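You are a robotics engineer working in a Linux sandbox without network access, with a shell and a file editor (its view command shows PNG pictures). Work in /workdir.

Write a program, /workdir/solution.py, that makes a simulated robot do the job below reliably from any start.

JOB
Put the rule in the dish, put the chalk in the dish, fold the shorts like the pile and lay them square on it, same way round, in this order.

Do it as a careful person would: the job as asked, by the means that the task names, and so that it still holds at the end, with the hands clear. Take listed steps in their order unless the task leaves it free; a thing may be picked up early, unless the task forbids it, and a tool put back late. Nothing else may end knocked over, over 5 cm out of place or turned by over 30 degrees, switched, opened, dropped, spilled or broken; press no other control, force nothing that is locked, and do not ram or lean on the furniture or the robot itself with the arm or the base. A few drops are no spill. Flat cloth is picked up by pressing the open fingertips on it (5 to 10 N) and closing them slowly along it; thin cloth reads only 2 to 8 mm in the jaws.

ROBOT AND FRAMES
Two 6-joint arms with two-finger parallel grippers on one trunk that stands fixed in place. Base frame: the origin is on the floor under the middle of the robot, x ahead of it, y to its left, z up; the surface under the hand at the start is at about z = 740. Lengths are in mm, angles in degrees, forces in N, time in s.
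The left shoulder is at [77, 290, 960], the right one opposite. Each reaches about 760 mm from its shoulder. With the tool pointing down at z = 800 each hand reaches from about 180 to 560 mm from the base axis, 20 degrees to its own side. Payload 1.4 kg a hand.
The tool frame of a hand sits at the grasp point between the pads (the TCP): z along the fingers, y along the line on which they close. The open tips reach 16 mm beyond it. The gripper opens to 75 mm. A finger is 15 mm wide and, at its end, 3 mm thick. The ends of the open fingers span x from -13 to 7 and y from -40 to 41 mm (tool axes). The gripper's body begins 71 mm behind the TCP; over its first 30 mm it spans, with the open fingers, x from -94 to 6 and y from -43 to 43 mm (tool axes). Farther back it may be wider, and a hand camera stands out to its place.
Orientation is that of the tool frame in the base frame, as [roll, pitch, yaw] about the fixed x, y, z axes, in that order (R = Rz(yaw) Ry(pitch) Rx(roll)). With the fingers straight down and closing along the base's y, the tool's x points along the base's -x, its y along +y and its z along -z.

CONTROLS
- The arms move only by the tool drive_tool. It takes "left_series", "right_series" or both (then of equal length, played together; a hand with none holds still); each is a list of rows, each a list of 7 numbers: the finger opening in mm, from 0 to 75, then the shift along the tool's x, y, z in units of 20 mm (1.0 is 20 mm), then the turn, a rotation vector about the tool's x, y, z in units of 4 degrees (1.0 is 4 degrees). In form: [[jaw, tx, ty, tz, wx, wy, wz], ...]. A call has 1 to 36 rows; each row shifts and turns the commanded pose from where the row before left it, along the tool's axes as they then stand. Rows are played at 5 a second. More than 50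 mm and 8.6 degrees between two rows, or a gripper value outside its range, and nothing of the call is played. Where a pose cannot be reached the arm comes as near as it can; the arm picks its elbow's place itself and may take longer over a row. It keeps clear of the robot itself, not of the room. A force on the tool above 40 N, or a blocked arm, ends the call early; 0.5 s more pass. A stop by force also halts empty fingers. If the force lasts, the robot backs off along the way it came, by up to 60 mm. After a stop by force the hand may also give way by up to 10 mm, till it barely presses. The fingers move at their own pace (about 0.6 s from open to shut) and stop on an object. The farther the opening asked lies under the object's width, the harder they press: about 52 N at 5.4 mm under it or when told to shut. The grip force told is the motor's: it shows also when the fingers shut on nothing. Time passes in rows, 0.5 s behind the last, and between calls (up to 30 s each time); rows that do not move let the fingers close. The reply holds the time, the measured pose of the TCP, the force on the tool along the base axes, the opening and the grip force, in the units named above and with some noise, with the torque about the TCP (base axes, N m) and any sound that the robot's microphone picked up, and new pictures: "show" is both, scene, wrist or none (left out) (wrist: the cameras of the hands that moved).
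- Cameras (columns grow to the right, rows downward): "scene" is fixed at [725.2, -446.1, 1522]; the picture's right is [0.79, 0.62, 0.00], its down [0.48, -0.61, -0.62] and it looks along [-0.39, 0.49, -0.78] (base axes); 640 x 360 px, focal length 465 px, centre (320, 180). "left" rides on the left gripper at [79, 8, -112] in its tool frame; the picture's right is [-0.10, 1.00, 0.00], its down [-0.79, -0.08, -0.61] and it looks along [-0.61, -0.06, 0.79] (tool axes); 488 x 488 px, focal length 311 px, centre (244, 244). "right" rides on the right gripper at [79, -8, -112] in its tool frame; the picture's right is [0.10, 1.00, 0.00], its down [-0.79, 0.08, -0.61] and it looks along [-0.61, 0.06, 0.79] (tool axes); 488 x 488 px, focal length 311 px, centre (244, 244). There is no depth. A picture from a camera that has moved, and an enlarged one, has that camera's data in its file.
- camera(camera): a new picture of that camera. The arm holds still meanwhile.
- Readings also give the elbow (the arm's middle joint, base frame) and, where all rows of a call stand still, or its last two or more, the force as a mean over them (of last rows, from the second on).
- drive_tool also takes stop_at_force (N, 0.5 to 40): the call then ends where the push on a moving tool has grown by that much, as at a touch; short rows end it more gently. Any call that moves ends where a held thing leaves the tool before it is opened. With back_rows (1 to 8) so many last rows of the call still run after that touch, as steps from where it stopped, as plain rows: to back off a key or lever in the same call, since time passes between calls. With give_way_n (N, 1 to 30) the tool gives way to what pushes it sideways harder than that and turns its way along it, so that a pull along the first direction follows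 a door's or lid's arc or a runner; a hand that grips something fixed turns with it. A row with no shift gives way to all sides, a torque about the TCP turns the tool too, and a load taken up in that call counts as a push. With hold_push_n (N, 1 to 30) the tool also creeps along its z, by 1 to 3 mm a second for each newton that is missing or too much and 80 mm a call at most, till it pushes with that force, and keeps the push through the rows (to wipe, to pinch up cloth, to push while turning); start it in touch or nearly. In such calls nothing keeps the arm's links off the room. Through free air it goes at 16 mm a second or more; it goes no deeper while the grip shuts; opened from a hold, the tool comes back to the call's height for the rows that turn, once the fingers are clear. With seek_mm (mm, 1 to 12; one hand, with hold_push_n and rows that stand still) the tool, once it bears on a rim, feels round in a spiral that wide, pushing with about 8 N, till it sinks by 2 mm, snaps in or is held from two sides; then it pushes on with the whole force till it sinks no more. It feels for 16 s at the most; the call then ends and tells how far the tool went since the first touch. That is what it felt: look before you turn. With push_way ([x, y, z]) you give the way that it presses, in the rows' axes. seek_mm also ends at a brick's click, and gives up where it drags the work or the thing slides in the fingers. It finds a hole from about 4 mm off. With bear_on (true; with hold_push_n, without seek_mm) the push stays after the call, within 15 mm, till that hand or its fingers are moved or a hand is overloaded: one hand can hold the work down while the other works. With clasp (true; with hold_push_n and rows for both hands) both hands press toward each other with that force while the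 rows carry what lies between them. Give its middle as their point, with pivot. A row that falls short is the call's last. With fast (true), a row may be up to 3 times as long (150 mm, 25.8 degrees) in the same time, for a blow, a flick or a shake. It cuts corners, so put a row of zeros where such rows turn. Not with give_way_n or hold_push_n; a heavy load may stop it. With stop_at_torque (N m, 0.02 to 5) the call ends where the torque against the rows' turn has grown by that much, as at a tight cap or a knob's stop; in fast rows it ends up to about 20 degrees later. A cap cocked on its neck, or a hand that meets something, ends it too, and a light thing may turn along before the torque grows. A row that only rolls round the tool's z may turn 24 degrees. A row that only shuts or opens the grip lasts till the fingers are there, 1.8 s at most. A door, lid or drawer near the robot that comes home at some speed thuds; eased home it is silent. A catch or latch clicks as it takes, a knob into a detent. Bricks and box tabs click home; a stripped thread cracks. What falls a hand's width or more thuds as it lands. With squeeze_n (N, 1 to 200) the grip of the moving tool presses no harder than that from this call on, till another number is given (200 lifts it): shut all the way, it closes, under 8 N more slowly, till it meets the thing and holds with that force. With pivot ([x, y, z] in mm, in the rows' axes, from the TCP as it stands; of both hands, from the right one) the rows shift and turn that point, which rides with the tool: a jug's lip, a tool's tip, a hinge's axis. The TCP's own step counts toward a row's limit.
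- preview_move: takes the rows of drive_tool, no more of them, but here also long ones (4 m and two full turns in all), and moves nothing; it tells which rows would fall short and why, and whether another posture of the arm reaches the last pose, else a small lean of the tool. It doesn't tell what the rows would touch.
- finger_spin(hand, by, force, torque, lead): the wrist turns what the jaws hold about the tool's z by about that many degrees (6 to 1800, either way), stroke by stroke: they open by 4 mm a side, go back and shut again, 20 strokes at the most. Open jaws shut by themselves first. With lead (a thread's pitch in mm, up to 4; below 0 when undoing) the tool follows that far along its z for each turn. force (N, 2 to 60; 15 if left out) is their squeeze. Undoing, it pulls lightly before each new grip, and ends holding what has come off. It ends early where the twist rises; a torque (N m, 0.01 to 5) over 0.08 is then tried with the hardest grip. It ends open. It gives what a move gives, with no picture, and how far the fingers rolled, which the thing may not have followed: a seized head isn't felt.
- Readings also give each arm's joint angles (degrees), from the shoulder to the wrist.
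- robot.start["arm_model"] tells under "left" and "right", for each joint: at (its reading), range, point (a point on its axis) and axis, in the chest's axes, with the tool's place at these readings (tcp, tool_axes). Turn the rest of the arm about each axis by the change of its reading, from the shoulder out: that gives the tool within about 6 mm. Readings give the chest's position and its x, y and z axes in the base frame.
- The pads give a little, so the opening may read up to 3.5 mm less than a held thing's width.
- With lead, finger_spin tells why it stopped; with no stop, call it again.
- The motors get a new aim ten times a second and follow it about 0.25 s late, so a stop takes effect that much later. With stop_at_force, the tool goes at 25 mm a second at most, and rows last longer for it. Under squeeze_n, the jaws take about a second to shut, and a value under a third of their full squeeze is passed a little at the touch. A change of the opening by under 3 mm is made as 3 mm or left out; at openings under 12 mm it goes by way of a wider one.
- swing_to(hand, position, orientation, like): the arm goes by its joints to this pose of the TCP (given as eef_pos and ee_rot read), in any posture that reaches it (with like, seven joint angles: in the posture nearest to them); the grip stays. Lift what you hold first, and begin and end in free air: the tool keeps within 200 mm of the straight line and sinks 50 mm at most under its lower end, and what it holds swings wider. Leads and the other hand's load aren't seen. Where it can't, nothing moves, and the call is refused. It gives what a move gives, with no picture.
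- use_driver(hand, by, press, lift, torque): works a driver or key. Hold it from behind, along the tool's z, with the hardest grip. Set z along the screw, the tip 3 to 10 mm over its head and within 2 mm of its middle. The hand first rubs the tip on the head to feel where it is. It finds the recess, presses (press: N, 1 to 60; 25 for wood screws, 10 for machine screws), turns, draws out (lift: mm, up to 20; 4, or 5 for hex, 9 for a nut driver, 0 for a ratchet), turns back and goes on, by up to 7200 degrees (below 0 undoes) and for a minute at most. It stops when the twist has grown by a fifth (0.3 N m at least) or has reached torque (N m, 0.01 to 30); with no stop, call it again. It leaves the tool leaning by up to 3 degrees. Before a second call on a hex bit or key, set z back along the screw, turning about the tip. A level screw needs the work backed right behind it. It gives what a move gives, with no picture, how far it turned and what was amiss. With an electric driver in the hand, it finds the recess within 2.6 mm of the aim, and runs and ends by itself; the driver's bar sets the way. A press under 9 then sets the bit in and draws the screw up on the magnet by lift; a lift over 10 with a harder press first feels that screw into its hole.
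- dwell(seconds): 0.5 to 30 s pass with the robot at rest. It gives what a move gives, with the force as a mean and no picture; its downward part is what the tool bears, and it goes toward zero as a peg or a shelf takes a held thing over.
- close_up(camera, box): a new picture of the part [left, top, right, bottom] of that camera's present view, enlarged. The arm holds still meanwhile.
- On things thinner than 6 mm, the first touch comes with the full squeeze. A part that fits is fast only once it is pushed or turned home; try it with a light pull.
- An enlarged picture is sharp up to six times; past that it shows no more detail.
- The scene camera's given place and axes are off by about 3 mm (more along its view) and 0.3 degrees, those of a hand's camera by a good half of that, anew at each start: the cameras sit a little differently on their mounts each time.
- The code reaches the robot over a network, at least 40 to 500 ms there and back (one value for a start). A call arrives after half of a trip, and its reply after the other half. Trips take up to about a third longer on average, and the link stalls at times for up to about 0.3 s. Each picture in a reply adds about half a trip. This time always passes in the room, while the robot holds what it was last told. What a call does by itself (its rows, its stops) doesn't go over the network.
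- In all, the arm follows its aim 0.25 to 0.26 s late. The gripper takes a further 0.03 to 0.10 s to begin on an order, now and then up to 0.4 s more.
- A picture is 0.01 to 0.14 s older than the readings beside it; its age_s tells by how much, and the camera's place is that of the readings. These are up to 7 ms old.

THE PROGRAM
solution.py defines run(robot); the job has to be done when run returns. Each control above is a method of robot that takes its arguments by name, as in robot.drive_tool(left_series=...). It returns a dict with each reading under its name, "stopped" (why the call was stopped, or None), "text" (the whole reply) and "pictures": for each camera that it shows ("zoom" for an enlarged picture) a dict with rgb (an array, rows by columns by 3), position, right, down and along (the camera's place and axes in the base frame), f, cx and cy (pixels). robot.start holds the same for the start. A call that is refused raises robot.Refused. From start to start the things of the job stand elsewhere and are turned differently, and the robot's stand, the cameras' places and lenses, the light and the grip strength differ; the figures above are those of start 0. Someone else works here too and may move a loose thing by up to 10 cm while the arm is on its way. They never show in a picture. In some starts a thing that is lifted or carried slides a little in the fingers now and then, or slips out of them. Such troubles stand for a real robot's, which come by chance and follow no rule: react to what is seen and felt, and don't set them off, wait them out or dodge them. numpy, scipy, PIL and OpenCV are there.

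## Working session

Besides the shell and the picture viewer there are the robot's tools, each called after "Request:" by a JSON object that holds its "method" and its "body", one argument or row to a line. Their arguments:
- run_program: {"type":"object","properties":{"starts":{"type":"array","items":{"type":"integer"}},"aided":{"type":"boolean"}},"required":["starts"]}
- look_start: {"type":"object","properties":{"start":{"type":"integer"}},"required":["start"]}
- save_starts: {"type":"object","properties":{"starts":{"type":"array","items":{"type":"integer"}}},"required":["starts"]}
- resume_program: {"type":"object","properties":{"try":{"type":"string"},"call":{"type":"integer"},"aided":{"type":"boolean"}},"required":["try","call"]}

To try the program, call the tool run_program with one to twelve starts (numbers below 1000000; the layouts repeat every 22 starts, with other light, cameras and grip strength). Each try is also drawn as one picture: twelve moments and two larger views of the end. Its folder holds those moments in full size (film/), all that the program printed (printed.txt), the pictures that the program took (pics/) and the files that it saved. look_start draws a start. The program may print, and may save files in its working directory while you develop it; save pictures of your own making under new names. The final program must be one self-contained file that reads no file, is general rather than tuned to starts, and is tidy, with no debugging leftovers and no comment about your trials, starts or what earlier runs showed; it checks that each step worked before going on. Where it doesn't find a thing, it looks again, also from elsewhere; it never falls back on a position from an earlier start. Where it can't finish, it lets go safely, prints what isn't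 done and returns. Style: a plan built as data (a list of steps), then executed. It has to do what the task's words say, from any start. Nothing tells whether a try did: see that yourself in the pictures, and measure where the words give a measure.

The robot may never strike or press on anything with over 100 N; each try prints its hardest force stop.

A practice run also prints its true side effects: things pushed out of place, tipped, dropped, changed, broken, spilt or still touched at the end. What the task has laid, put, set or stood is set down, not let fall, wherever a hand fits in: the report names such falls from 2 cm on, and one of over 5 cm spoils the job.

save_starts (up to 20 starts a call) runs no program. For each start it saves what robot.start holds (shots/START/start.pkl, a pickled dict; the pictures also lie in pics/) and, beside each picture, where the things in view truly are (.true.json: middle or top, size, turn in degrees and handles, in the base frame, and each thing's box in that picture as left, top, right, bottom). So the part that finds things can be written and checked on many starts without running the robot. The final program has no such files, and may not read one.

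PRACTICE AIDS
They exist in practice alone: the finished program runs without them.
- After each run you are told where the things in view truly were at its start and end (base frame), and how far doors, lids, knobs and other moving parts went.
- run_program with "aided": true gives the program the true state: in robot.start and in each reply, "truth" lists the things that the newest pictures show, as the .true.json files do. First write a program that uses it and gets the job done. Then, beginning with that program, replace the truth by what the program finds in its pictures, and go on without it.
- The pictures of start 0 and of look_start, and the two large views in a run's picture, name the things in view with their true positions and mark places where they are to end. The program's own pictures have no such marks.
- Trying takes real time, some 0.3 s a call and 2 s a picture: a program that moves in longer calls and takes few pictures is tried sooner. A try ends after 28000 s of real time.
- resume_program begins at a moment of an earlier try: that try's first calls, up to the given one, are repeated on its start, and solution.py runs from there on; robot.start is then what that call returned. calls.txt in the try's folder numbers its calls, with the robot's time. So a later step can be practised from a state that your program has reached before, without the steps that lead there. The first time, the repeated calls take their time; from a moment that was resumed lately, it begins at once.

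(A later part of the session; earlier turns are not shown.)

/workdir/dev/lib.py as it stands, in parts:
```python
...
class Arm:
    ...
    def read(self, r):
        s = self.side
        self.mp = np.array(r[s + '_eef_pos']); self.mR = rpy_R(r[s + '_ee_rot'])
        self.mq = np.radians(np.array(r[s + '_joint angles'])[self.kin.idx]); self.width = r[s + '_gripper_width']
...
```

View /workdir/view/s.png

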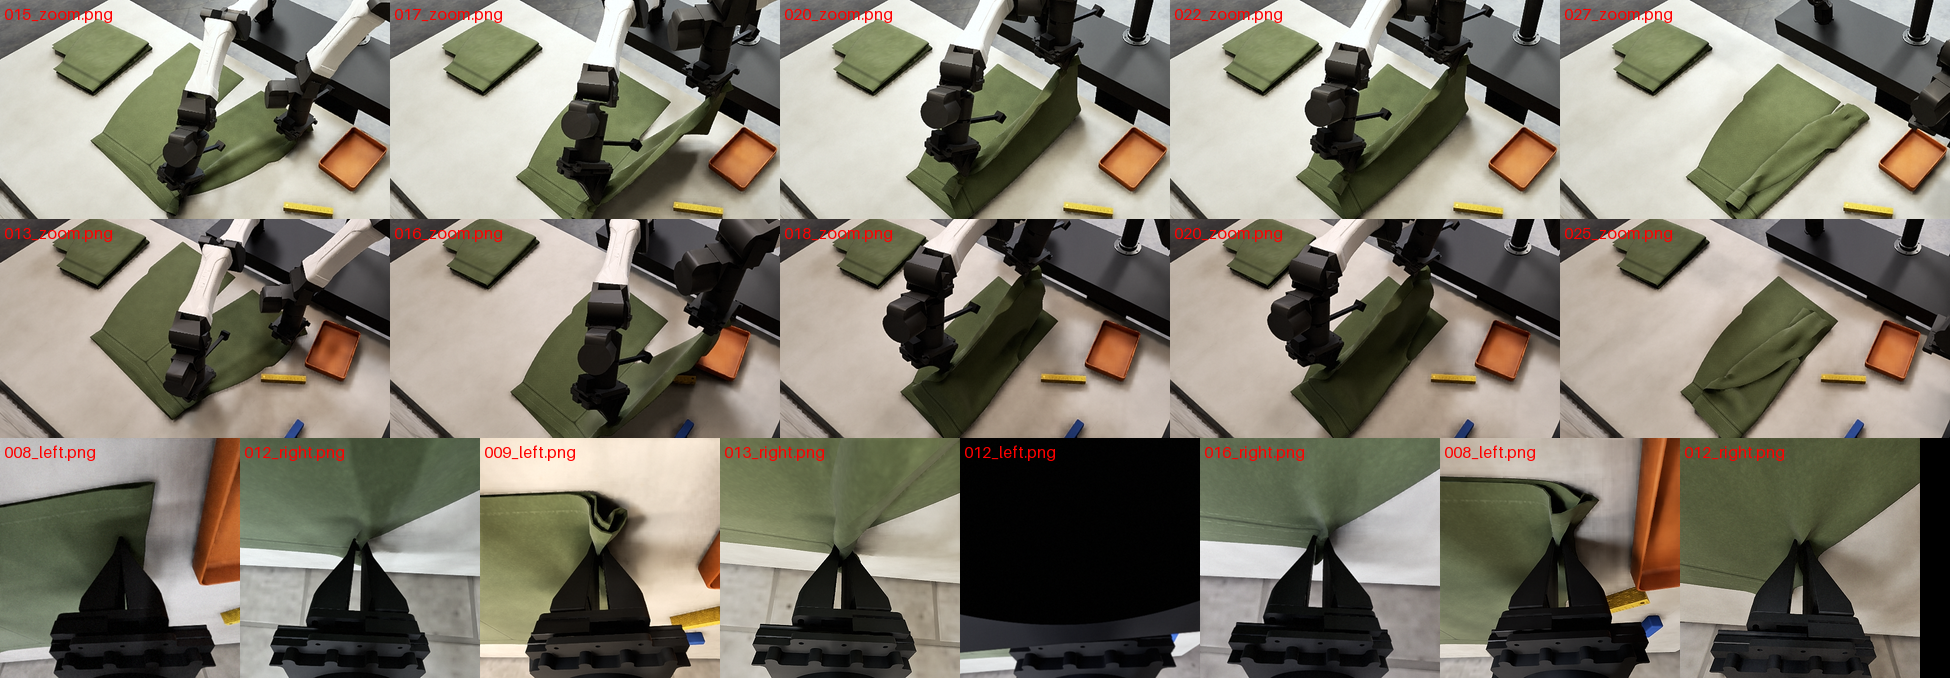

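```bash
cd /workdir; ls; ls dev runs; cat dev/kin.py; cat dev/lib.py; cat dev/e4.py; cat dev/mk.sh
```

```text
__pycache__
dev
pics
runs
shots
solution.py
start0
view
dev:
F.npy
e1.py
e2.py
e3.py
e4.py
kin.py
lib.py
mk.sh
ortho.py
outline.npy
poses.pkl
sheet.py
t1.py
t2.py
t3.py
truepose.py

runs:
003_start1
004_start15
005_start15
006_start0
006_start1
006_start10
006_start2
006_start3
006_start4
006_start5
006_start6
006_start7
006_start8
006_start9
007_start11
007_start12
007_start13
007_start14
007_start15
007_start16
007_start17
007_start18
007_start19
007_start20
007_start21
009_start15
012_start15
012_start3
012_start33
012_start46
import numpy as np
from scipy.spatial.transform import Rotation as Rot

def rotv(v):
    return Rot.from_rotvec(v).as_matrix()

def axis_rot(a, t):
    x, y, z = a
    K = np.array([[0, -z, y], [z, 0, -x], [-y, x, 0]])
    return np.eye(3) + np.sin(t) * K + (1 - np.cos(t)) * (K @ K)

def wrap(a):
    return (a + np.pi) % (2 * np.pi) - np.pi

class Kin:
    def __init__(self, start, side):
        m = start['arm_model'][side]
        self.idx = [i for i, a in enumerate(m['axis']) if np.linalg.norm(a) > .5]
        c = np.array([0, 0, round(start['chest position'][2])])
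        self.at = np.radians(np.array(m['at'])[self.idx])
        self.axis = np.array([np.array(m['axis'][i]) / np.linalg.norm(m['axis'][i]) for i in self.idx])
        self.point = np.array([m['point'][i] for i in self.idx]) + c
        self.lim = np.radians(np.array(m['range'])[self.idx])
        self.p0 = np.array(m['tcp']) + c
        u, _, vt = np.linalg.svd(np.array(m['tool_axes']).T)
        self.R0 = u @ vt
        P = self.point
        self.base = P[0, :2]
        wrist = P[5] + self.axis[5] * (self.axis[5] @ (P[4] - P[5]))
        self.wrist = self.R0.T @ (wrist - self.p0)
        self.offset = np.linalg.norm(P[1, :2] - P[0, :2])
        self.links = [np.linalg.norm(b - a) for a, b in ((P[1], P[2]), (P[2], P[3]), (P[3], wrist))]
        self.sign = np.array([self.axis[0, 2], 1, 1, 1, 1, self.axis[5] @ self.R0[:, 2]]).round()
        self.sign[4] = np.sign(self.axis[4] @ np.cross(self.R0[:, 2], self.axis[1]))
        self.zero = np.zeros(6)
        self.zero = self.at - self.solve(self.p0, self.R0)[0]
    def fk(self, q, jac=False):
        R = np.eye(3); t = np.zeros(3); A = []; P = []
        for a, p, d in zip(self.axis, self.point, q - self.at):
            A.append(R @ a); P.append(R @ p + t)
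            Ri = axis_rot(a, d)
            t = t + R @ (p - Ri @ p); R = R @ Ri
        pos = R @ self.p0 + t; Rt = R @ self.R0
        if not jac: return pos, Rt
        A = np.array(A); P = np.array(P)
        return pos, Rt, np.vstack([np.cross(A, pos - P).T, A.T]), P
    def solve(self, p, R):
        """joint angles and room (mm or degrees to the nearest limit) for stacked poses"""
        w = p + R @ self.wrist
        az = np.arctan2(w[..., 1] - self.base[1], w[..., 0] - self.base[0])
        out = np.stack([np.cos(az), np.sin(az), 0 * az], -1); side = np.stack([-np.sin(az), np.cos(az), 0 * az], -1)
        z = R[..., 2]
        pitch = np.arctan2((z * out).sum(-1), -z[..., 2])
        swing = np.arcsin(np.clip((z * side).sum(-1), -1, 1))
        hinge = out * np.cos(pitch)[..., None] + np.array([0, 0, 1.]) * np.sin(pitch)[..., None]
        roll = np.arctan2((R[..., 1] * hinge).sum(-1), -(R[..., 0] * hinge).sum(-1))
        a, b, c = self.links
        r = np.linalg.norm(w[..., :2] - self.base, axis=-1) - self.offset - c * np.sin(pitch)
        h = w[..., 2] - self.point[1, 2] + c * np.cos(pitch)
        d = np.hypot(r, h)
        bend = np.arccos(np.clip((d * d - a * a - b * b) / (2 * a * b), -1, 1))
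        upper = np.arctan2(r, h) - np.arctan2(b * np.sin(bend), a + b * np.cos(bend))
        q = wrap(np.stack([az, upper, bend, np.pi - pitch - upper - bend, swing, roll], -1) * self.sign + self.zero)
        room = np.degrees(np.minimum(q - self.lim[:, 0], self.lim[:, 1] - q))
        room[..., 2] = np.minimum(np.degrees(self.lim[2, 1] - q[..., 2]), a + b - d)
        return q, room.min(-1)
    def ik(self, p, R, q=None, margin=0.):
        q, room = self.solve(np.asarray(p, float), R)
        return q, max(0., margin - room) * 10

DOWN = np.diag([-1., 1, -1])
def tool_R(yaw=0., lean=0., az=0.):
    a = np.radians(az)
    return rotv(np.radians(lean) * np.array([np.sin(a), -np.cos(a), 0])) @ rotv([0, 0, np.radians(yaw)]) @ DOWN
import pickle, time
from PIL import Image
class Log:
    def __init__(self, robot):
        self.robot = robot; self.start = robot.start; self.Refused = robot.Refused
        self.calls = [('start', {}, robot.start)]; self.last = robot.start
    def __getattr__(self, name):
        f = getattr(self.robot, name)
        def call(**kw):
            t = time.time()
            r = f(**kw)
            r['real'] = time.time() - t
            self.calls.append((name, kw, r))
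            if 'left_eef_pos' in r or 'right_eef_pos' in r: self.last = r
            return r
        return call
    def save(self):
        pickle.dump(self.calls, open('log.pkl', 'wb'))

def rpy_R(r):
    return Rot.from_euler('xyz', r, degrees=True).as_matrix()

def rows_between(p0, R0, p1, R1, jaw, step=25., turn=6.):
    rv = Rot.from_matrix(R0.T @ R1).as_rotvec()
    n = max(1, int(np.ceil(max(np.linalg.norm(p1 - p0) / step, np.degrees(np.linalg.norm(rv)) / turn))))
    rows = []; R = R0
    for i in range(n):
        rows.append([jaw, *(R.T @ (p1 - p0) / n / 20), *(np.degrees(rv) / n / 4)])
        R = R @ rotv(rv / n)
    return [[float(v) for v in r] for r in rows]

def rows_of(poses, p0, R0):
    """poses: list of (p, R, jaw)"""
    rows = []
    for p, R, jaw in poses:
        rows.append([float(jaw), *map(float, R0.T @ (p - p0) / 20), *map(float, np.degrees(Rot.from_matrix(R0.T @ R).as_rotvec()) / 4)])
        p0, R0 = p, R
    return rows

class Arm:
    def __init__(self, robot, side):
        self.robot, self.side = robot, side
        self.kin = Kin(robot.start, side)
        self.read(robot.start); self.reset(); self.jaw = float(np.clip(round(robot.start[side + '_gripper_width']), 0, 75))
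        if self.jaw < 30: self.jaw = 0.
    def read(self, r):
        s = self.side
        self.mp = np.array(r[s + '_eef_pos']); self.mR = rpy_R(r[s + '_ee_rot'])
        self.mq = np.radians(np.array(r[s + '_joint angles'])[self.kin.idx]); self.width = r[s + '_gripper_width']
    def reset(self):
        self.p, self.R, self.q = self.mp.copy(), self.mR.copy(), self.mq.copy()
    def joint_path(self, p, R, step=35., turn=7., jaw=None):
        q1, e = self.kin.ik(np.array(p, float), R, self.q, margin=1.5)
        if e > 1: print('unreachable', self.side, p, round(e, 1))
        for n in range(1, 200):
            P = [self.kin.fk(self.q + (q1 - self.q) * t) for t in np.linspace(0, 1, n + 1)]
            if all(np.linalg.norm(b[0] - a[0]) <= step and Rot.from_matrix(a[1].T @ b[1]).magnitude() <= np.radians(turn) for a, b in zip(P, P[1:])): break
        return [(p, R, self.jaw if jaw is None else jaw) for p, R in P[1:]]
    def line(self, p, R=None, step=25., turn=6., jaw=None, frm=None):
        p0, R0 = (self.p, self.R) if frm is None else frm[:2]
        p = np.array(p, float); R = R0 if R is None else R
        rv = Rot.from_matrix(R0.T @ R).as_rotvec()
        n = max(1, int(np.ceil(max(np.linalg.norm(p - p0) / step, np.degrees(np.linalg.norm(rv)) / turn))))
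        return [(p0 + (p - p0) * t, R0 @ rotv(rv * t), self.jaw if jaw is None else jaw) for t in np.linspace(0, 1, n + 1)[1:]]

def play(robot, arms, paths, **kw):
    """paths: dict side -> list of poses"""
    n = max(len(p) for p in paths.values())
    paths = {s: p + [p[-1]] * (n - len(p)) for s, p in paths.items()}
    show = kw.pop('show', None)
    for i in range(0, n, 36):
        args = {s + '_series': rows_of(p[i:i + 36], arms[s].p, arms[s].R) for s, p in paths.items()}
        if show and i + 36 >= n: args['show'] = show
        r = robot.drive_tool(**args, **kw)
        short = 'out of reach' in r['text']
        for s, a in arms.items():
            a.read(r)
            if s in paths:
                a.p, a.R, a.jaw = paths[s][i:i + 36][-1]
                a.q = a.kin.ik(a.p, a.R, a.mq)[0]
                r[s + '_cmd'] = (a.p, a.R, a.q)
                if r['stopped'] or short or 'hold_push_n' in kw: a.reset()
        if short or r['stopped']:
            print('  !', [l for l in r['text'].split('\n') if 'reach' in l or 'stop' in l])
        if r['stopped']: break
    return r

import os
TIP = np.array([0., 0, 16])
Z = 740.
def variant(tag):
    for i in range(100):
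        try:
            os.close(os.open(f'/tmp/variant_{tag}_{i}', os.O_CREAT | os.O_EXCL)); return i
        except FileExistsError: pass
def at_tip(tip, R): return np.array(tip, float) - R @ TIP
def tool2(yaw, pitch=0., roll=0.):
    """yaw of the ridge; tips leaned forward along the ridge by pitch; then leaned toward the left of the ridge by roll"""
    return rotv([0, 0, np.radians(yaw)]) @ rotv([np.radians(roll), 0, 0]) @ rotv([0, -np.radians(pitch), 0]) @ DOWN
def say(r, side, tag=''):
    print(tag, r['clock'], r[side+'_eef_pos'], r[side+'_ee_rot'], r[side+'_ft_force'], 'w', r[side+'_gripper_width'], r[side+'_grasp_force'], 'stop' if r['stopped'] else '')
def shorts(r):
    t = [t for t in r.get('truth', []) if t['name'] == 'work shorts']
    return t[0] if t else None
def pinch(robot, arms, goals, opening=75., force=7., rows=8, top=Z, show=None):
    """goals: side -> (xy, R)"""
    play(robot, arms, {s: arms[s].joint_path(at_tip([*xy, top + 70], R), R, jaw=opening) for s, (xy, R) in goals.items()})
    play(robot, arms, {s: arms[s].line(at_tip([*xy, top + 22], R), R) for s, (xy, R) in goals.items()})
    for s, (xy, R) in goals.items():
        a = arms[s]; way = [float(v) for v in R.T @ [0, 0, -1]]
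        r = play(robot, arms, {s: a.line(a.p) * 3}, hold_push_n=force, push_way=way); say(r, s, 'touch')
        r = play(robot, arms, {s: [(a.p, a.R, j) for j in np.linspace(opening, 0, rows + 1)[1:]] + [(a.p, a.R, 0.)]}, hold_push_n=force, push_way=way, **({'show': show} if show else {})); say(r, s, 'shut')
    return r
def spline(arm, keys, step=25., turn=6.):
    """keys: list of (tip, R); through tip points"""
    out = []; frm = None
    for k in keys:
        out += arm.line(at_tip(k[0], k[1]), k[1], step, turn, jaw=k[2] if len(k) > 2 else (out[-1][2] if out else None), frm=frm); frm = out[-1]
    return out
def run(robot):
    robot = Log(robot)
    try: body(robot, {s: Arm(robot, s) for s in ('left', 'right')})
    finally: robot.save()

def start_no():
    return int(os.getcwd().split('start')[-1].split('_')[0])
def tools(yaw, pitch, roll):
    yaw, pitch, roll = np.broadcast_arrays(yaw, pitch, roll)
    return Rot.from_euler('ZXY', np.c_[yaw.ravel(), roll.ravel(), -pitch.ravel()], degrees=True).as_matrix() @ DOWN
HULL = np.array([[106, y, -122] for y in (-25, 25)] + [[x, y, -71] for x in (-94, 6) for y in (-43, 43)] + [[-44, y, -200] for y in (-45, 45)], float)
def fit_tool(arm, tip, yaw, pitch=0., roll=0., rolls=None, room=10., floor=Z + 10, w=1.):
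    """reachable (pitch, roll) nearest to the wish"""
    Pp, Rr = np.meshgrid(np.arange(-80, 81, 2.), np.arange(-86, 87, 2.) if rolls is None else rolls)
    Pp, Rr = Pp.ravel(), Rr.ravel()
    Rs = tools(yaw, Pp, Rr); ps = np.asarray(tip, float) - Rs @ TIP
    q, rm = arm.kin.solve(ps, Rs)
    low = (ps[:, None, 2] + Rs[:, 2] @ HULL.T).min(1)
    cost = (Pp - pitch) ** 2 + w * (Rr - roll) ** 2 + 1e3 * np.maximum(room - rm, 0) ** 2 + 1e3 * np.maximum(floor - low, 0) ** 2
    i = cost.argmin()
    if rm[i] < 2: print('  no reach', arm.side, np.round(tip), Pp[i], Rr[i], round(rm[i], 1))
    return Rs[i], Pp[i], Rr[i]
def touch(robot, arms, s, force):
    a = arms[s]
    for i in range(6):
        z0 = a.mp[2]
        r = play(robot, arms, {s: a.line(a.p) * 3}, hold_push_n=force, push_way=[float(v) for v in a.R.T @ [0, 0, -1]])
        if z0 - a.mp[2] < 5 and r[s + '_ft_force'][2] > force / 2: break
    say(r, s, f'touch {i} tipz {(a.mp + a.mR @ TIP)[2]:.1f}')
def pinch(robot, arms, goals, opening=75., force=7., rows=6, top=Z, show='wrist', shift=None):
    play(robot, arms, {s: arms[s].joint_path(at_tip([*xy, top + 70], R), R, jaw=opening) for s, (xy, R) in goals.items()})
    play(robot, arms, {s: arms[s].line(at_tip([*xy, top + 18], R), R) for s, (xy, R) in goals.items()})
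    for s, (xy, R) in goals.items():
        a = arms[s]; touch(robot, arms, s, force)
        d = np.zeros(3) if shift is None else np.r_[shift[s], 0]
        r = play(robot, arms, {s: [(a.p + d * t, a.R, opening * (1 - t)) for t in np.linspace(0, 1, rows + 1)[1:]] + [(a.p + d, a.R, 0.)]}, hold_push_n=force, push_way=[float(v) for v in a.R.T @ [0, 0, -1]], show=show); say(r, s, 'shut')
    return r
def together(arms, keys, step=30., turn=7.):
    """keys: side -> list of (tip, R[, jaw]); equal number of rows per key"""
    out = {s: [] for s in keys}
    for i in range(len(next(iter(keys.values())))):
        frm = {s: out[s][-1] if out[s] else (arms[s].p, arms[s].R, arms[s].jaw) for s in keys}
        goal = {s: (at_tip(*keys[s][i][:2]), keys[s][i][1], keys[s][i][2] if len(keys[s][i]) > 2 else frm[s][2]) for s in keys}
        n = max(len(arms[s].line(goal[s][0], goal[s][1], step, turn, frm=frm[s])) for s in keys)
        for s in keys:
            rv = Rot.from_matrix(frm[s][1].T @ goal[s][1]).as_rotvec()
            out[s] += [(frm[s][0] + (goal[s][0] - frm[s][0]) * t, frm[s][1] @ rotv(rv * t), goal[s][2]) for t in np.linspace(0, 1, n + 1)[1:]]
    return out
def tip_of(a): return a.p + a.R @ TIP
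def snap(robot, centre=(450, -250, 780), half=330):
    p = robot.start['pictures']['scene'] if 'scene' in robot.start.get('pictures', {}) else robot.camera(camera='scene')['pictures']['scene']
    robot.start.setdefault('pictures', {})['scene'] = p
    d = np.array(centre) - p['position']; z = d @ p['along']
    u, v, h = p['cx'] + p['f'] * (d @ p['right']) / z, p['cy'] + p['f'] * (d @ p['down']) / z, half * p['f'] / z
    h = min(h, 179); w = h * 16 / 9; u = np.clip(u, w, 640 - w); v = np.clip(v, h, 360 - h)
    return robot.close_up(camera='scene', box=[int(u - w), int(v - h), int(u + w), int(v + h)])
def tell(r, tag=''):
    t = shorts(r)
    if t: print(tag, 'own', np.array(t['own_corners']).astype(int).tolist(), 'neck', t['neck'], 'top', t['top_z'])
def S1(robot, arms, opening=45., uL=-140, uR=215, H=250, e=12):
    L, R = arms['left'], arms['right']
    o = np.array(shorts(robot.start)['centre'][:2]) - [468, -260]
    U = np.array([.996, -.086]); V = np.array([.086, .996]); C = np.array([425, -257]) + o
    edge = lambda u: np.interp(u, [-195, -125, -25, 0, 50, 112, 183, 240, 285], [317, 312, 300, 286, 279, 262, 233, 198, 196])
    u = {'left': uL, 'right': uR}
    goals = {}; s_ = {}
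    for s in u:
        xy = C + U * u[s] + V * (edge(u[s]) + e - opening / 2)
        Rt, p, r = fit_tool(arms[s], [*xy, Z], -5, 10, 0, rolls=[0.]); print(s, xy, p, r)
        goals[s] = (xy, Rt); s_[s] = edge(u[s]) + e - opening
    play(robot, arms, {'left': L.joint_path([300, 250, 950], tool2(0)), 'right': R.joint_path([400, -200, 950], tool2(0, 15))})
    r = pinch(robot, arms, goals, opening); snap(robot)
    v0 = {s: (tip_of(arms[s])[:2] - C) @ V for s in u}
    slide = -45 - C[1] if C[1] < -45 else 0
    C2 = C + V * slide + U * (440 - C[0])
    def keys(pts):
        out = {s: [] for s in u}
        for pt in pts:
            for s in u:
                tip = np.r_[pt[s][0] + U * u[s] + V * pt[s][1], Z + pt[s][2]]
                out[s].append((tip, fit_tool(arms[s], tip, -5, 10, 0)[0]))
        return out
    def pts(Cc, v, z, ang):
        d = s_['left'] - s_['right']; a = np.radians(ang)
        return {'left': (Cc, v, z), 'right': (Cc, v - d * np.cos(a), max(8, z - d * np.sin(a)))}
    r = play(robot, arms, together(arms, keys([pts(C, v0['left'], 90, 20), pts((C + C2) / 2, 215, 180, 45), pts(C2, 150, H, 62)])), show='wrist'); tell(r, 'slid'); snap(robot)
    t = shorts(r); hem, waist = np.array(t['own_corners'][1][:2]), np.array(t['own_corners'][2][:2])
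    ang = np.arctan2(*(waist - hem)[::-1]) - np.arctan2(121, 480); print('angle', np.degrees(ang))
    U = np.array([np.cos(ang), np.sin(ang)]); V = np.array([-U[1], U[0]]); C3 = (hem + U * 195 + V * 317 + waist - U * 285 + V * 196) / 2; print('C3', C3, 'wanted', C2)
    arc = [{s: (C3, (s_[s] - 8) * np.cos(t), 10 + (s_[s] - 8) * .92 * np.sin(t)) for s in u} for t in np.radians([75, 90, 105, 120, 135, 150, 165, 180])]
    r = play(robot, arms, together(arms, keys(arc[:4])), show='wrist'); tell(r, 'mid'); snap(robot)
    r = play(robot, arms, together(arms, keys(arc[4:])), show='wrist'); tell(r, 'down'); snap(robot); say(r, 'left'); say(r, 'right')
    r = play(robot, arms, {s: arms[s].line(arms[s].p, jaw=60.) * 3 for s in u}, show='wrist')
    r = play(robot, arms, {s: arms[s].line(arms[s].p - arms[s].R[:, 2] * 50 + [0, 0, 30]) for s in u})
    r = play(robot, arms, {'left': L.joint_path([300, 250, 950], tool2(0)), 'right': R.joint_path([250, -550, 950], tool2(0))}, show='both'); tell(r, 'end'); snap(robot)

def body(robot, arms):
    S1(robot, arms, **{15: {}, 46: dict(opening=75., e=15), 3: dict(uL=-170, uR=262), 33: dict(uL=-110, uR=190)}[start_no()])
#!/bin/bash
cd /workdir; rm -f /tmp/variant_*; cat dev/kin.py dev/lib.py "$@" > solution.py; python3 -m py_compile solution.py; date
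```

View /workdir/start0/pics/000_scene.png

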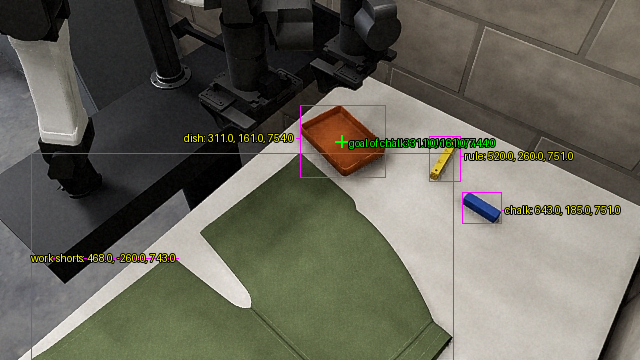

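```bash
cd /workdir; ls runs/012_start46 runs/012_start46/pics; cat runs/012_start46/printed.txt | cut -c1-260; python3 dev/sheet.py 2 640 runs/012_start46/pics/*zoom*; cat dev/ortho.py dev/sheet.py; python3 -c "
import json,glob
print(open(glob.glob('shots/15/pics/*scene.true.json')[0]).read())"
```

```text
runs/012_start46:
calls.txt
film
film.png
log.pkl
pics
printed.txt
solution.py

runs/012_start46/pics:
000_left.json
000_left.png
000_right.json
000_right.png
000_scene.json
000_scene.png
009_left.json
009_left.png
013_right.json
013_right.png
015_zoom.json
015_zoom.png
016_left.json
016_left.png
016_right.json
016_right.png
017_zoom.json
017_zoom.png
018_left.json
018_left.png
018_right.json
018_right.png
020_zoom.json
020_zoom.png
021_left.json
021_left.png
021_right.json
021_right.png
022_zoom.json
022_zoom.png
023_left.json
023_left.png
023_right.json
023_right.png
026_left.json
026_left.png
026_right.json
026_right.png
026_scene.json
026_scene.png
027_zoom.json
027_zoom.png
left [310.54914286  44.44914286] 10.0 0.0
right [655.55317544 -85.40252632] 38.0 0.0
touch 2 tipz 743.9 10.8 [304.7, 44.4, 759.7] [-179.8, 9.4, 174.6] [-1.6, 1.9, 11.9] w 74.8 0.0 
shut 14.8 [309.3, 32.9, 759.7] [-176.9, 10.4, 175.4] [1.5, -2.8, 10.0] w 4.0 56.3 
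touch 1 tipz 749.1 17.7 [646.0, -82.9, 761.6] [179.5, 38.5, 175.3] [-10.0, -3.7, 9.1] w 75.2 0.1 
shut 21.8 [652.1, -83.2, 761.4] [179.7, 40.1, 174.8] [-9.4, -4.1, 9.0] w 3.6 55.5 
slid own [[300, 136, 991], [239, -371, 745], [718, -260, 746], [721, 37, 890]] neck [722.0, -62.0, 744.0] top 1017.0
angle -1.1015114922544798
C3 [438.43922509 -58.18232802] wanted [458.172 -47.138]
  ! ['left hand out of reach, approached as far as the arm can: row 7 (row 7: the arm would meet the other arm; short by 19.0 mm and 1.0 degrees)']
mid own [[266, -5, 968], [240, -369, 744], [718, -257, 746], [704, -49, 871]] neck [722.0, -59.0, 742.0] top 994.0
  ! ['left hand out of reach, approached as far as the arm can: row 1 (row 1: the arm would meet the other arm; short by 26.0 mm and 3.0 degrees)']
down own [[265, -6, 968], [240, -369, 744], [718, -257, 746], [703, -63, 869]] neck [722.0, -59.0, 742.0] top 994.0
 30.2 [297.5, -36.4, 981.3] [-179.9, 11.7, 174.6] [-2.5, 5.9, -3.9] w 4.0 56.0 
 30.2 [638.9, -78.8, 876.3] [164.9, 33.6, 165.6] [-3.3, -1.1, -2.2] w 3.6 56.1 
  ! ['left hand out of reach, approached as far as the arm can: row 3 (row 3: joint 4 at its end (1 is at the shoulder); short by 21.0 mm and 0.0 degrees)']
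end own [[249, 28, 741], [240, -369, 744], [718, -257, 746], [699, -58, 770]] neck [722.0, -59.0, 742.0] top 781.0
import numpy as np, cv2, pickle
def proj(p,P):
    d=np.asarray(P,float)-p['position']
    z=d@np.asarray(p['along'])
    return np.stack([p['cx']+p['f']*(d@np.asarray(p['right']))/z, p['cy']+p['f']*(d@np.asarray(p['down']))/z],-1),z
def ortho(p,z=742,x0=1000,x1=50,y0=550,y1=-1050,res=1.0):
    xs=np.arange(x0,x1,-res); ys=np.arange(y0,y1,-res)
    X,Y=np.meshgrid(xs,ys,indexing='ij')
    uv,zz=proj(p,np.stack([X,Y,np.full_like(X,z)],-1))
    uv[zz<=0]=-1e4
    im=cv2.remap(p['rgb'],(uv[...,0]-.5).astype('f4'),(uv[...,1]-.5).astype('f4'),cv2.INTER_CUBIC)
    return im
def grid(im,x0=1000,x1=50,y0=550,y1=-1050,res=1.0,step=100):
    im=im.copy()
    for x in range(int(np.ceil(x1/step)*step),int(x0)+1,step):
        r=int((x0-x)/res); im[min(r,im.shape[0]-1),::4]=(255,0,0); cv2.putText(im,str(x),(2,r-2),0,0.4,(255,0,0),1)
    for y in range(int(np.ceil(y1/step)*step),int(y0)+1,step):
        c=int((y0-y)/res); im[::4,min(c,im.shape[1]-1)]=(255,0,0); cv2.putText(im,str(y),(c+2,12),0,0.4,(255,0,0),1)
    return im
import sys, glob, os
from PIL import Image, ImageDraw
def sheet(files, out='view/s.png', cols=3, w=640):
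    ims=[]
    for f in files:
        im=Image.open(f).convert('RGB'); im=im.resize((w,int(im.height*w/im.width)),Image.LANCZOS)
        ImageDraw.Draw(im).text((4,4),os.path.basename(f),fill=(255,0,0),font_size=16); ims.append(im)
    rows=[ims[i:i+cols] for i in range(0,len(ims),cols)]
    H=sum(max(i.height for i in r) for r in rows)
    W=Image.new('RGB',(w*cols,H)); y=0
    for r in rows:
        for k,i in enumerate(r): W.paste(i,(k*w,y))
        y+=max(i.height for i in r)
    W.save(out)
if __name__=='__main__':
    sheet(sys.argv[3:],cols=int(sys.argv[1]),w=int(sys.argv[2]))
{"time_s": 0.0, "things": [{"name": "rule", "centre": [545.0, 255.0, 751.0], "size": [125.0, 16.0, 22.0], "yaw": 124.0, "tilt": 0, "foot_top_z": [740.0, 762.0], "box": [373, 287, 432, 305]}, {"name": "crew dish", "top": [301.0, 183.0, 744.0], "size": [114.0, 164.0], "yaw": -90.0}, {"name": "chalk", "centre": [520.0, 63.0, 751.0], "size": [75.0, 22.0, 22.0], "yaw": -24.0, "tilt": 0, "foot_top_z": [740.0, 762.0], "box": [313, 236, 342, 264]}, {"name": "work shorts", "centre": [468.0, -260.0, 743.0], "corners": [[691.0, -479.0, 747.0], [725.0, -87.0, 751.0], [259.0, 77.0, 746.0], [203.0, -555.0, 746.0]], "top_z": 758.0, "own_corners": [[259.0, 77.0, 746.0], [203.0, -555.0, 746.0], [691.0, -479.0, 747.0], [725.0, -87.0, 751.0]], "lies_open": 1.0, "neck": [709.0, -281.0, 742.0], "box": [98, 80, 374, 303]}, {"name": "dish", "centre": [301.0, 183.0, 754.0], "size": [120.0, 170.0, 28.0], "yaw": -90.0, "tilt": 0, "foot_top_z": [740.0, 768.0], "box": [374, 160, 441, 233]}]}Traceback (most recent call last):
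  File "/workdir/dev/sheet.py", line 16, in <module>
    sheet(sys.argv[3:],cols=int(sys.argv[1]),w=int(sys.argv[2]))
    ~~~~~^^^^^^^^^^^^^^^^^^^^^^^^^^^^^^^^^^^^^^^^^^^^^^^^^^^^^^^
  File "/workdir/dev/sheet.py", line 6, in sheet
    im=Image.open(f).convert('RGB'); im=im.resize((w,int(im.height*w/im.width)),Image.LANCZOS)
       ~~~~~~~~~~^^^
    raise UnidentifiedImageError(msg)
PIL.UnidentifiedImageError: cannot identify image file 'runs/012_start46/pics/015_zoom.json'
```

View /workdir/view/s.png

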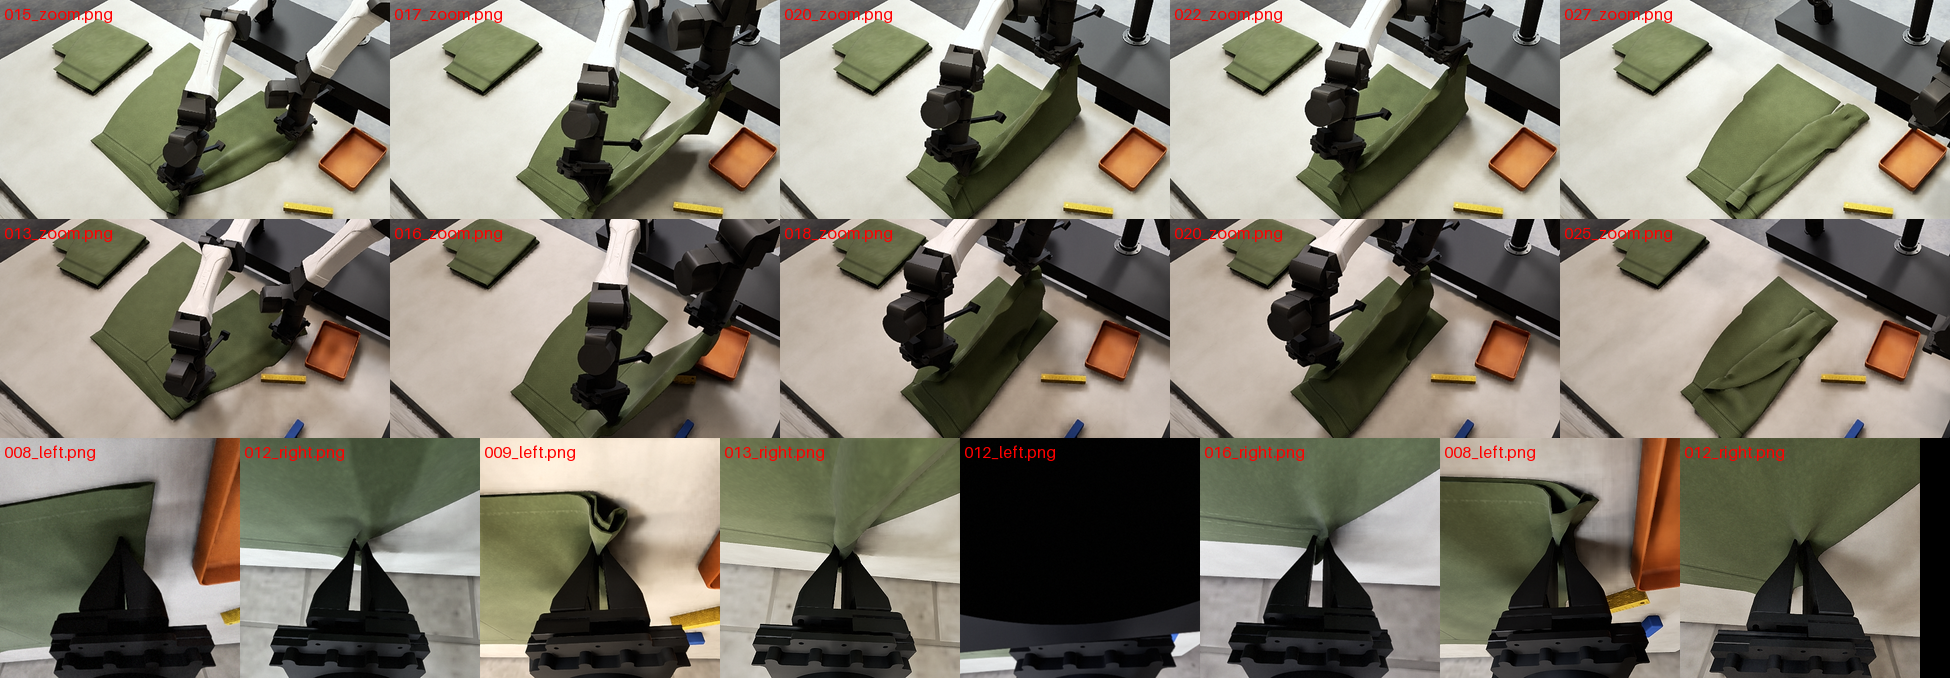

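```bash
cd /workdir; python3 dev/sheet.py 2 800 runs/012_start46/pics/015_zoom.png runs/012_start46/pics/027_zoom.png runs/012_start46/pics/017_zoom.png runs/012_start46/pics/020_zoom.png; python3 - <<'E'
import pickle
L=pickle.load(open('runs/012_start46/log.pkl','rb'))
import json
for t in L[0][2]['truth']: print(json.dumps(t))
for t in L[-1][2].get('truth',[]): print(json.dumps(t))
E
```

```text
{"name": "rule", "centre": [495.0, 193.0, 751.0], "size": [125.0, 16.0, 22.0], "yaw": -60.0, "tilt": 0, "foot_top_z": [740.0, 762.0]}
{"name": "crew dish", "top": [293.0, 205.0, 744.0], "size": [114.0, 164.0], "yaw": -95.0}
{"name": "chalk", "centre": [626.0, 181.0, 751.0], "size": [75.0, 22.0, 22.0], "yaw": 99.0, "tilt": 0, "foot_top_z": [740.0, 762.0]}
{"name": "work shorts", "centre": [468.0, -260.0, 743.0], "corners": [[691.0, -479.0, 747.0], [725.0, -87.0, 751.0], [259.0, 77.0, 746.0], [203.0, -555.0, 746.0]], "top_z": 758.0, "own_corners": [[259.0, 77.0, 746.0], [203.0, -555.0, 746.0], [691.0, -479.0, 747.0], [725.0, -87.0, 751.0]], "lies_open": 1.0, "neck": [709.0, -281.0, 742.0]}
{"name": "dish", "centre": [293.0, 205.0, 754.0], "size": [120.0, 170.0, 28.0], "yaw": -95.0, "tilt": 0, "foot_top_z": [740.0, 768.0]}
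{"name": "rule", "centre": [495.0, 193.0, 751.0], "size": [125.0, 16.0, 22.0], "yaw": -60.0, "tilt": 0, "foot_top_z": [740.0, 762.0]}
{"name": "crew dish", "top": [293.0, 205.0, 744.0], "size": [114.0, 164.0], "yaw": -95.0}
{"name": "chalk", "centre": [626.0, 181.0, 751.0], "size": [75.0, 22.0, 22.0], "yaw": 99.0, "tilt": 0, "foot_top_z": [740.0, 762.0]}
{"name": "work shorts", "centre": [479.0, -122.0, 747.0], "corners": [[240.0, -369.0, 744.0], [718.0, -257.0, 746.0], [722.0, -21.0, 752.0], [249.0, 28.0, 741.0]], "top_z": 781.0, "own_corners": [[249.0, 28.0, 741.0], [240.0, -369.0, 744.0], [718.0, -257.0, 746.0], [699.0, -58.0, 770.0]], "lies_open": 0.64, "neck": [722.0, -59.0, 742.0]}
{"name": "dish", "centre": [293.0, 205.0, 754.0], "size": [120.0, 170.0, 28.0], "yaw": -95.0, "tilt": 0, "foot_top_z": [740.0, 768.0]}
{"name": "folded shorts", "centre": [474.0, -753.0, 764.0], "size": [317.0, 278.0, 16.0], "yaw": -83.0, "tilt": 0, "foot_top_z": [756.0, 772.0]}
{"name": "folded shorts", "centre": [456.0, -753.0, 748.0], "size": [317.0, 278.0, 16.0], "yaw": -86.0, "tilt": 0, "foot_top_z": [737.0, 758.0]}
```

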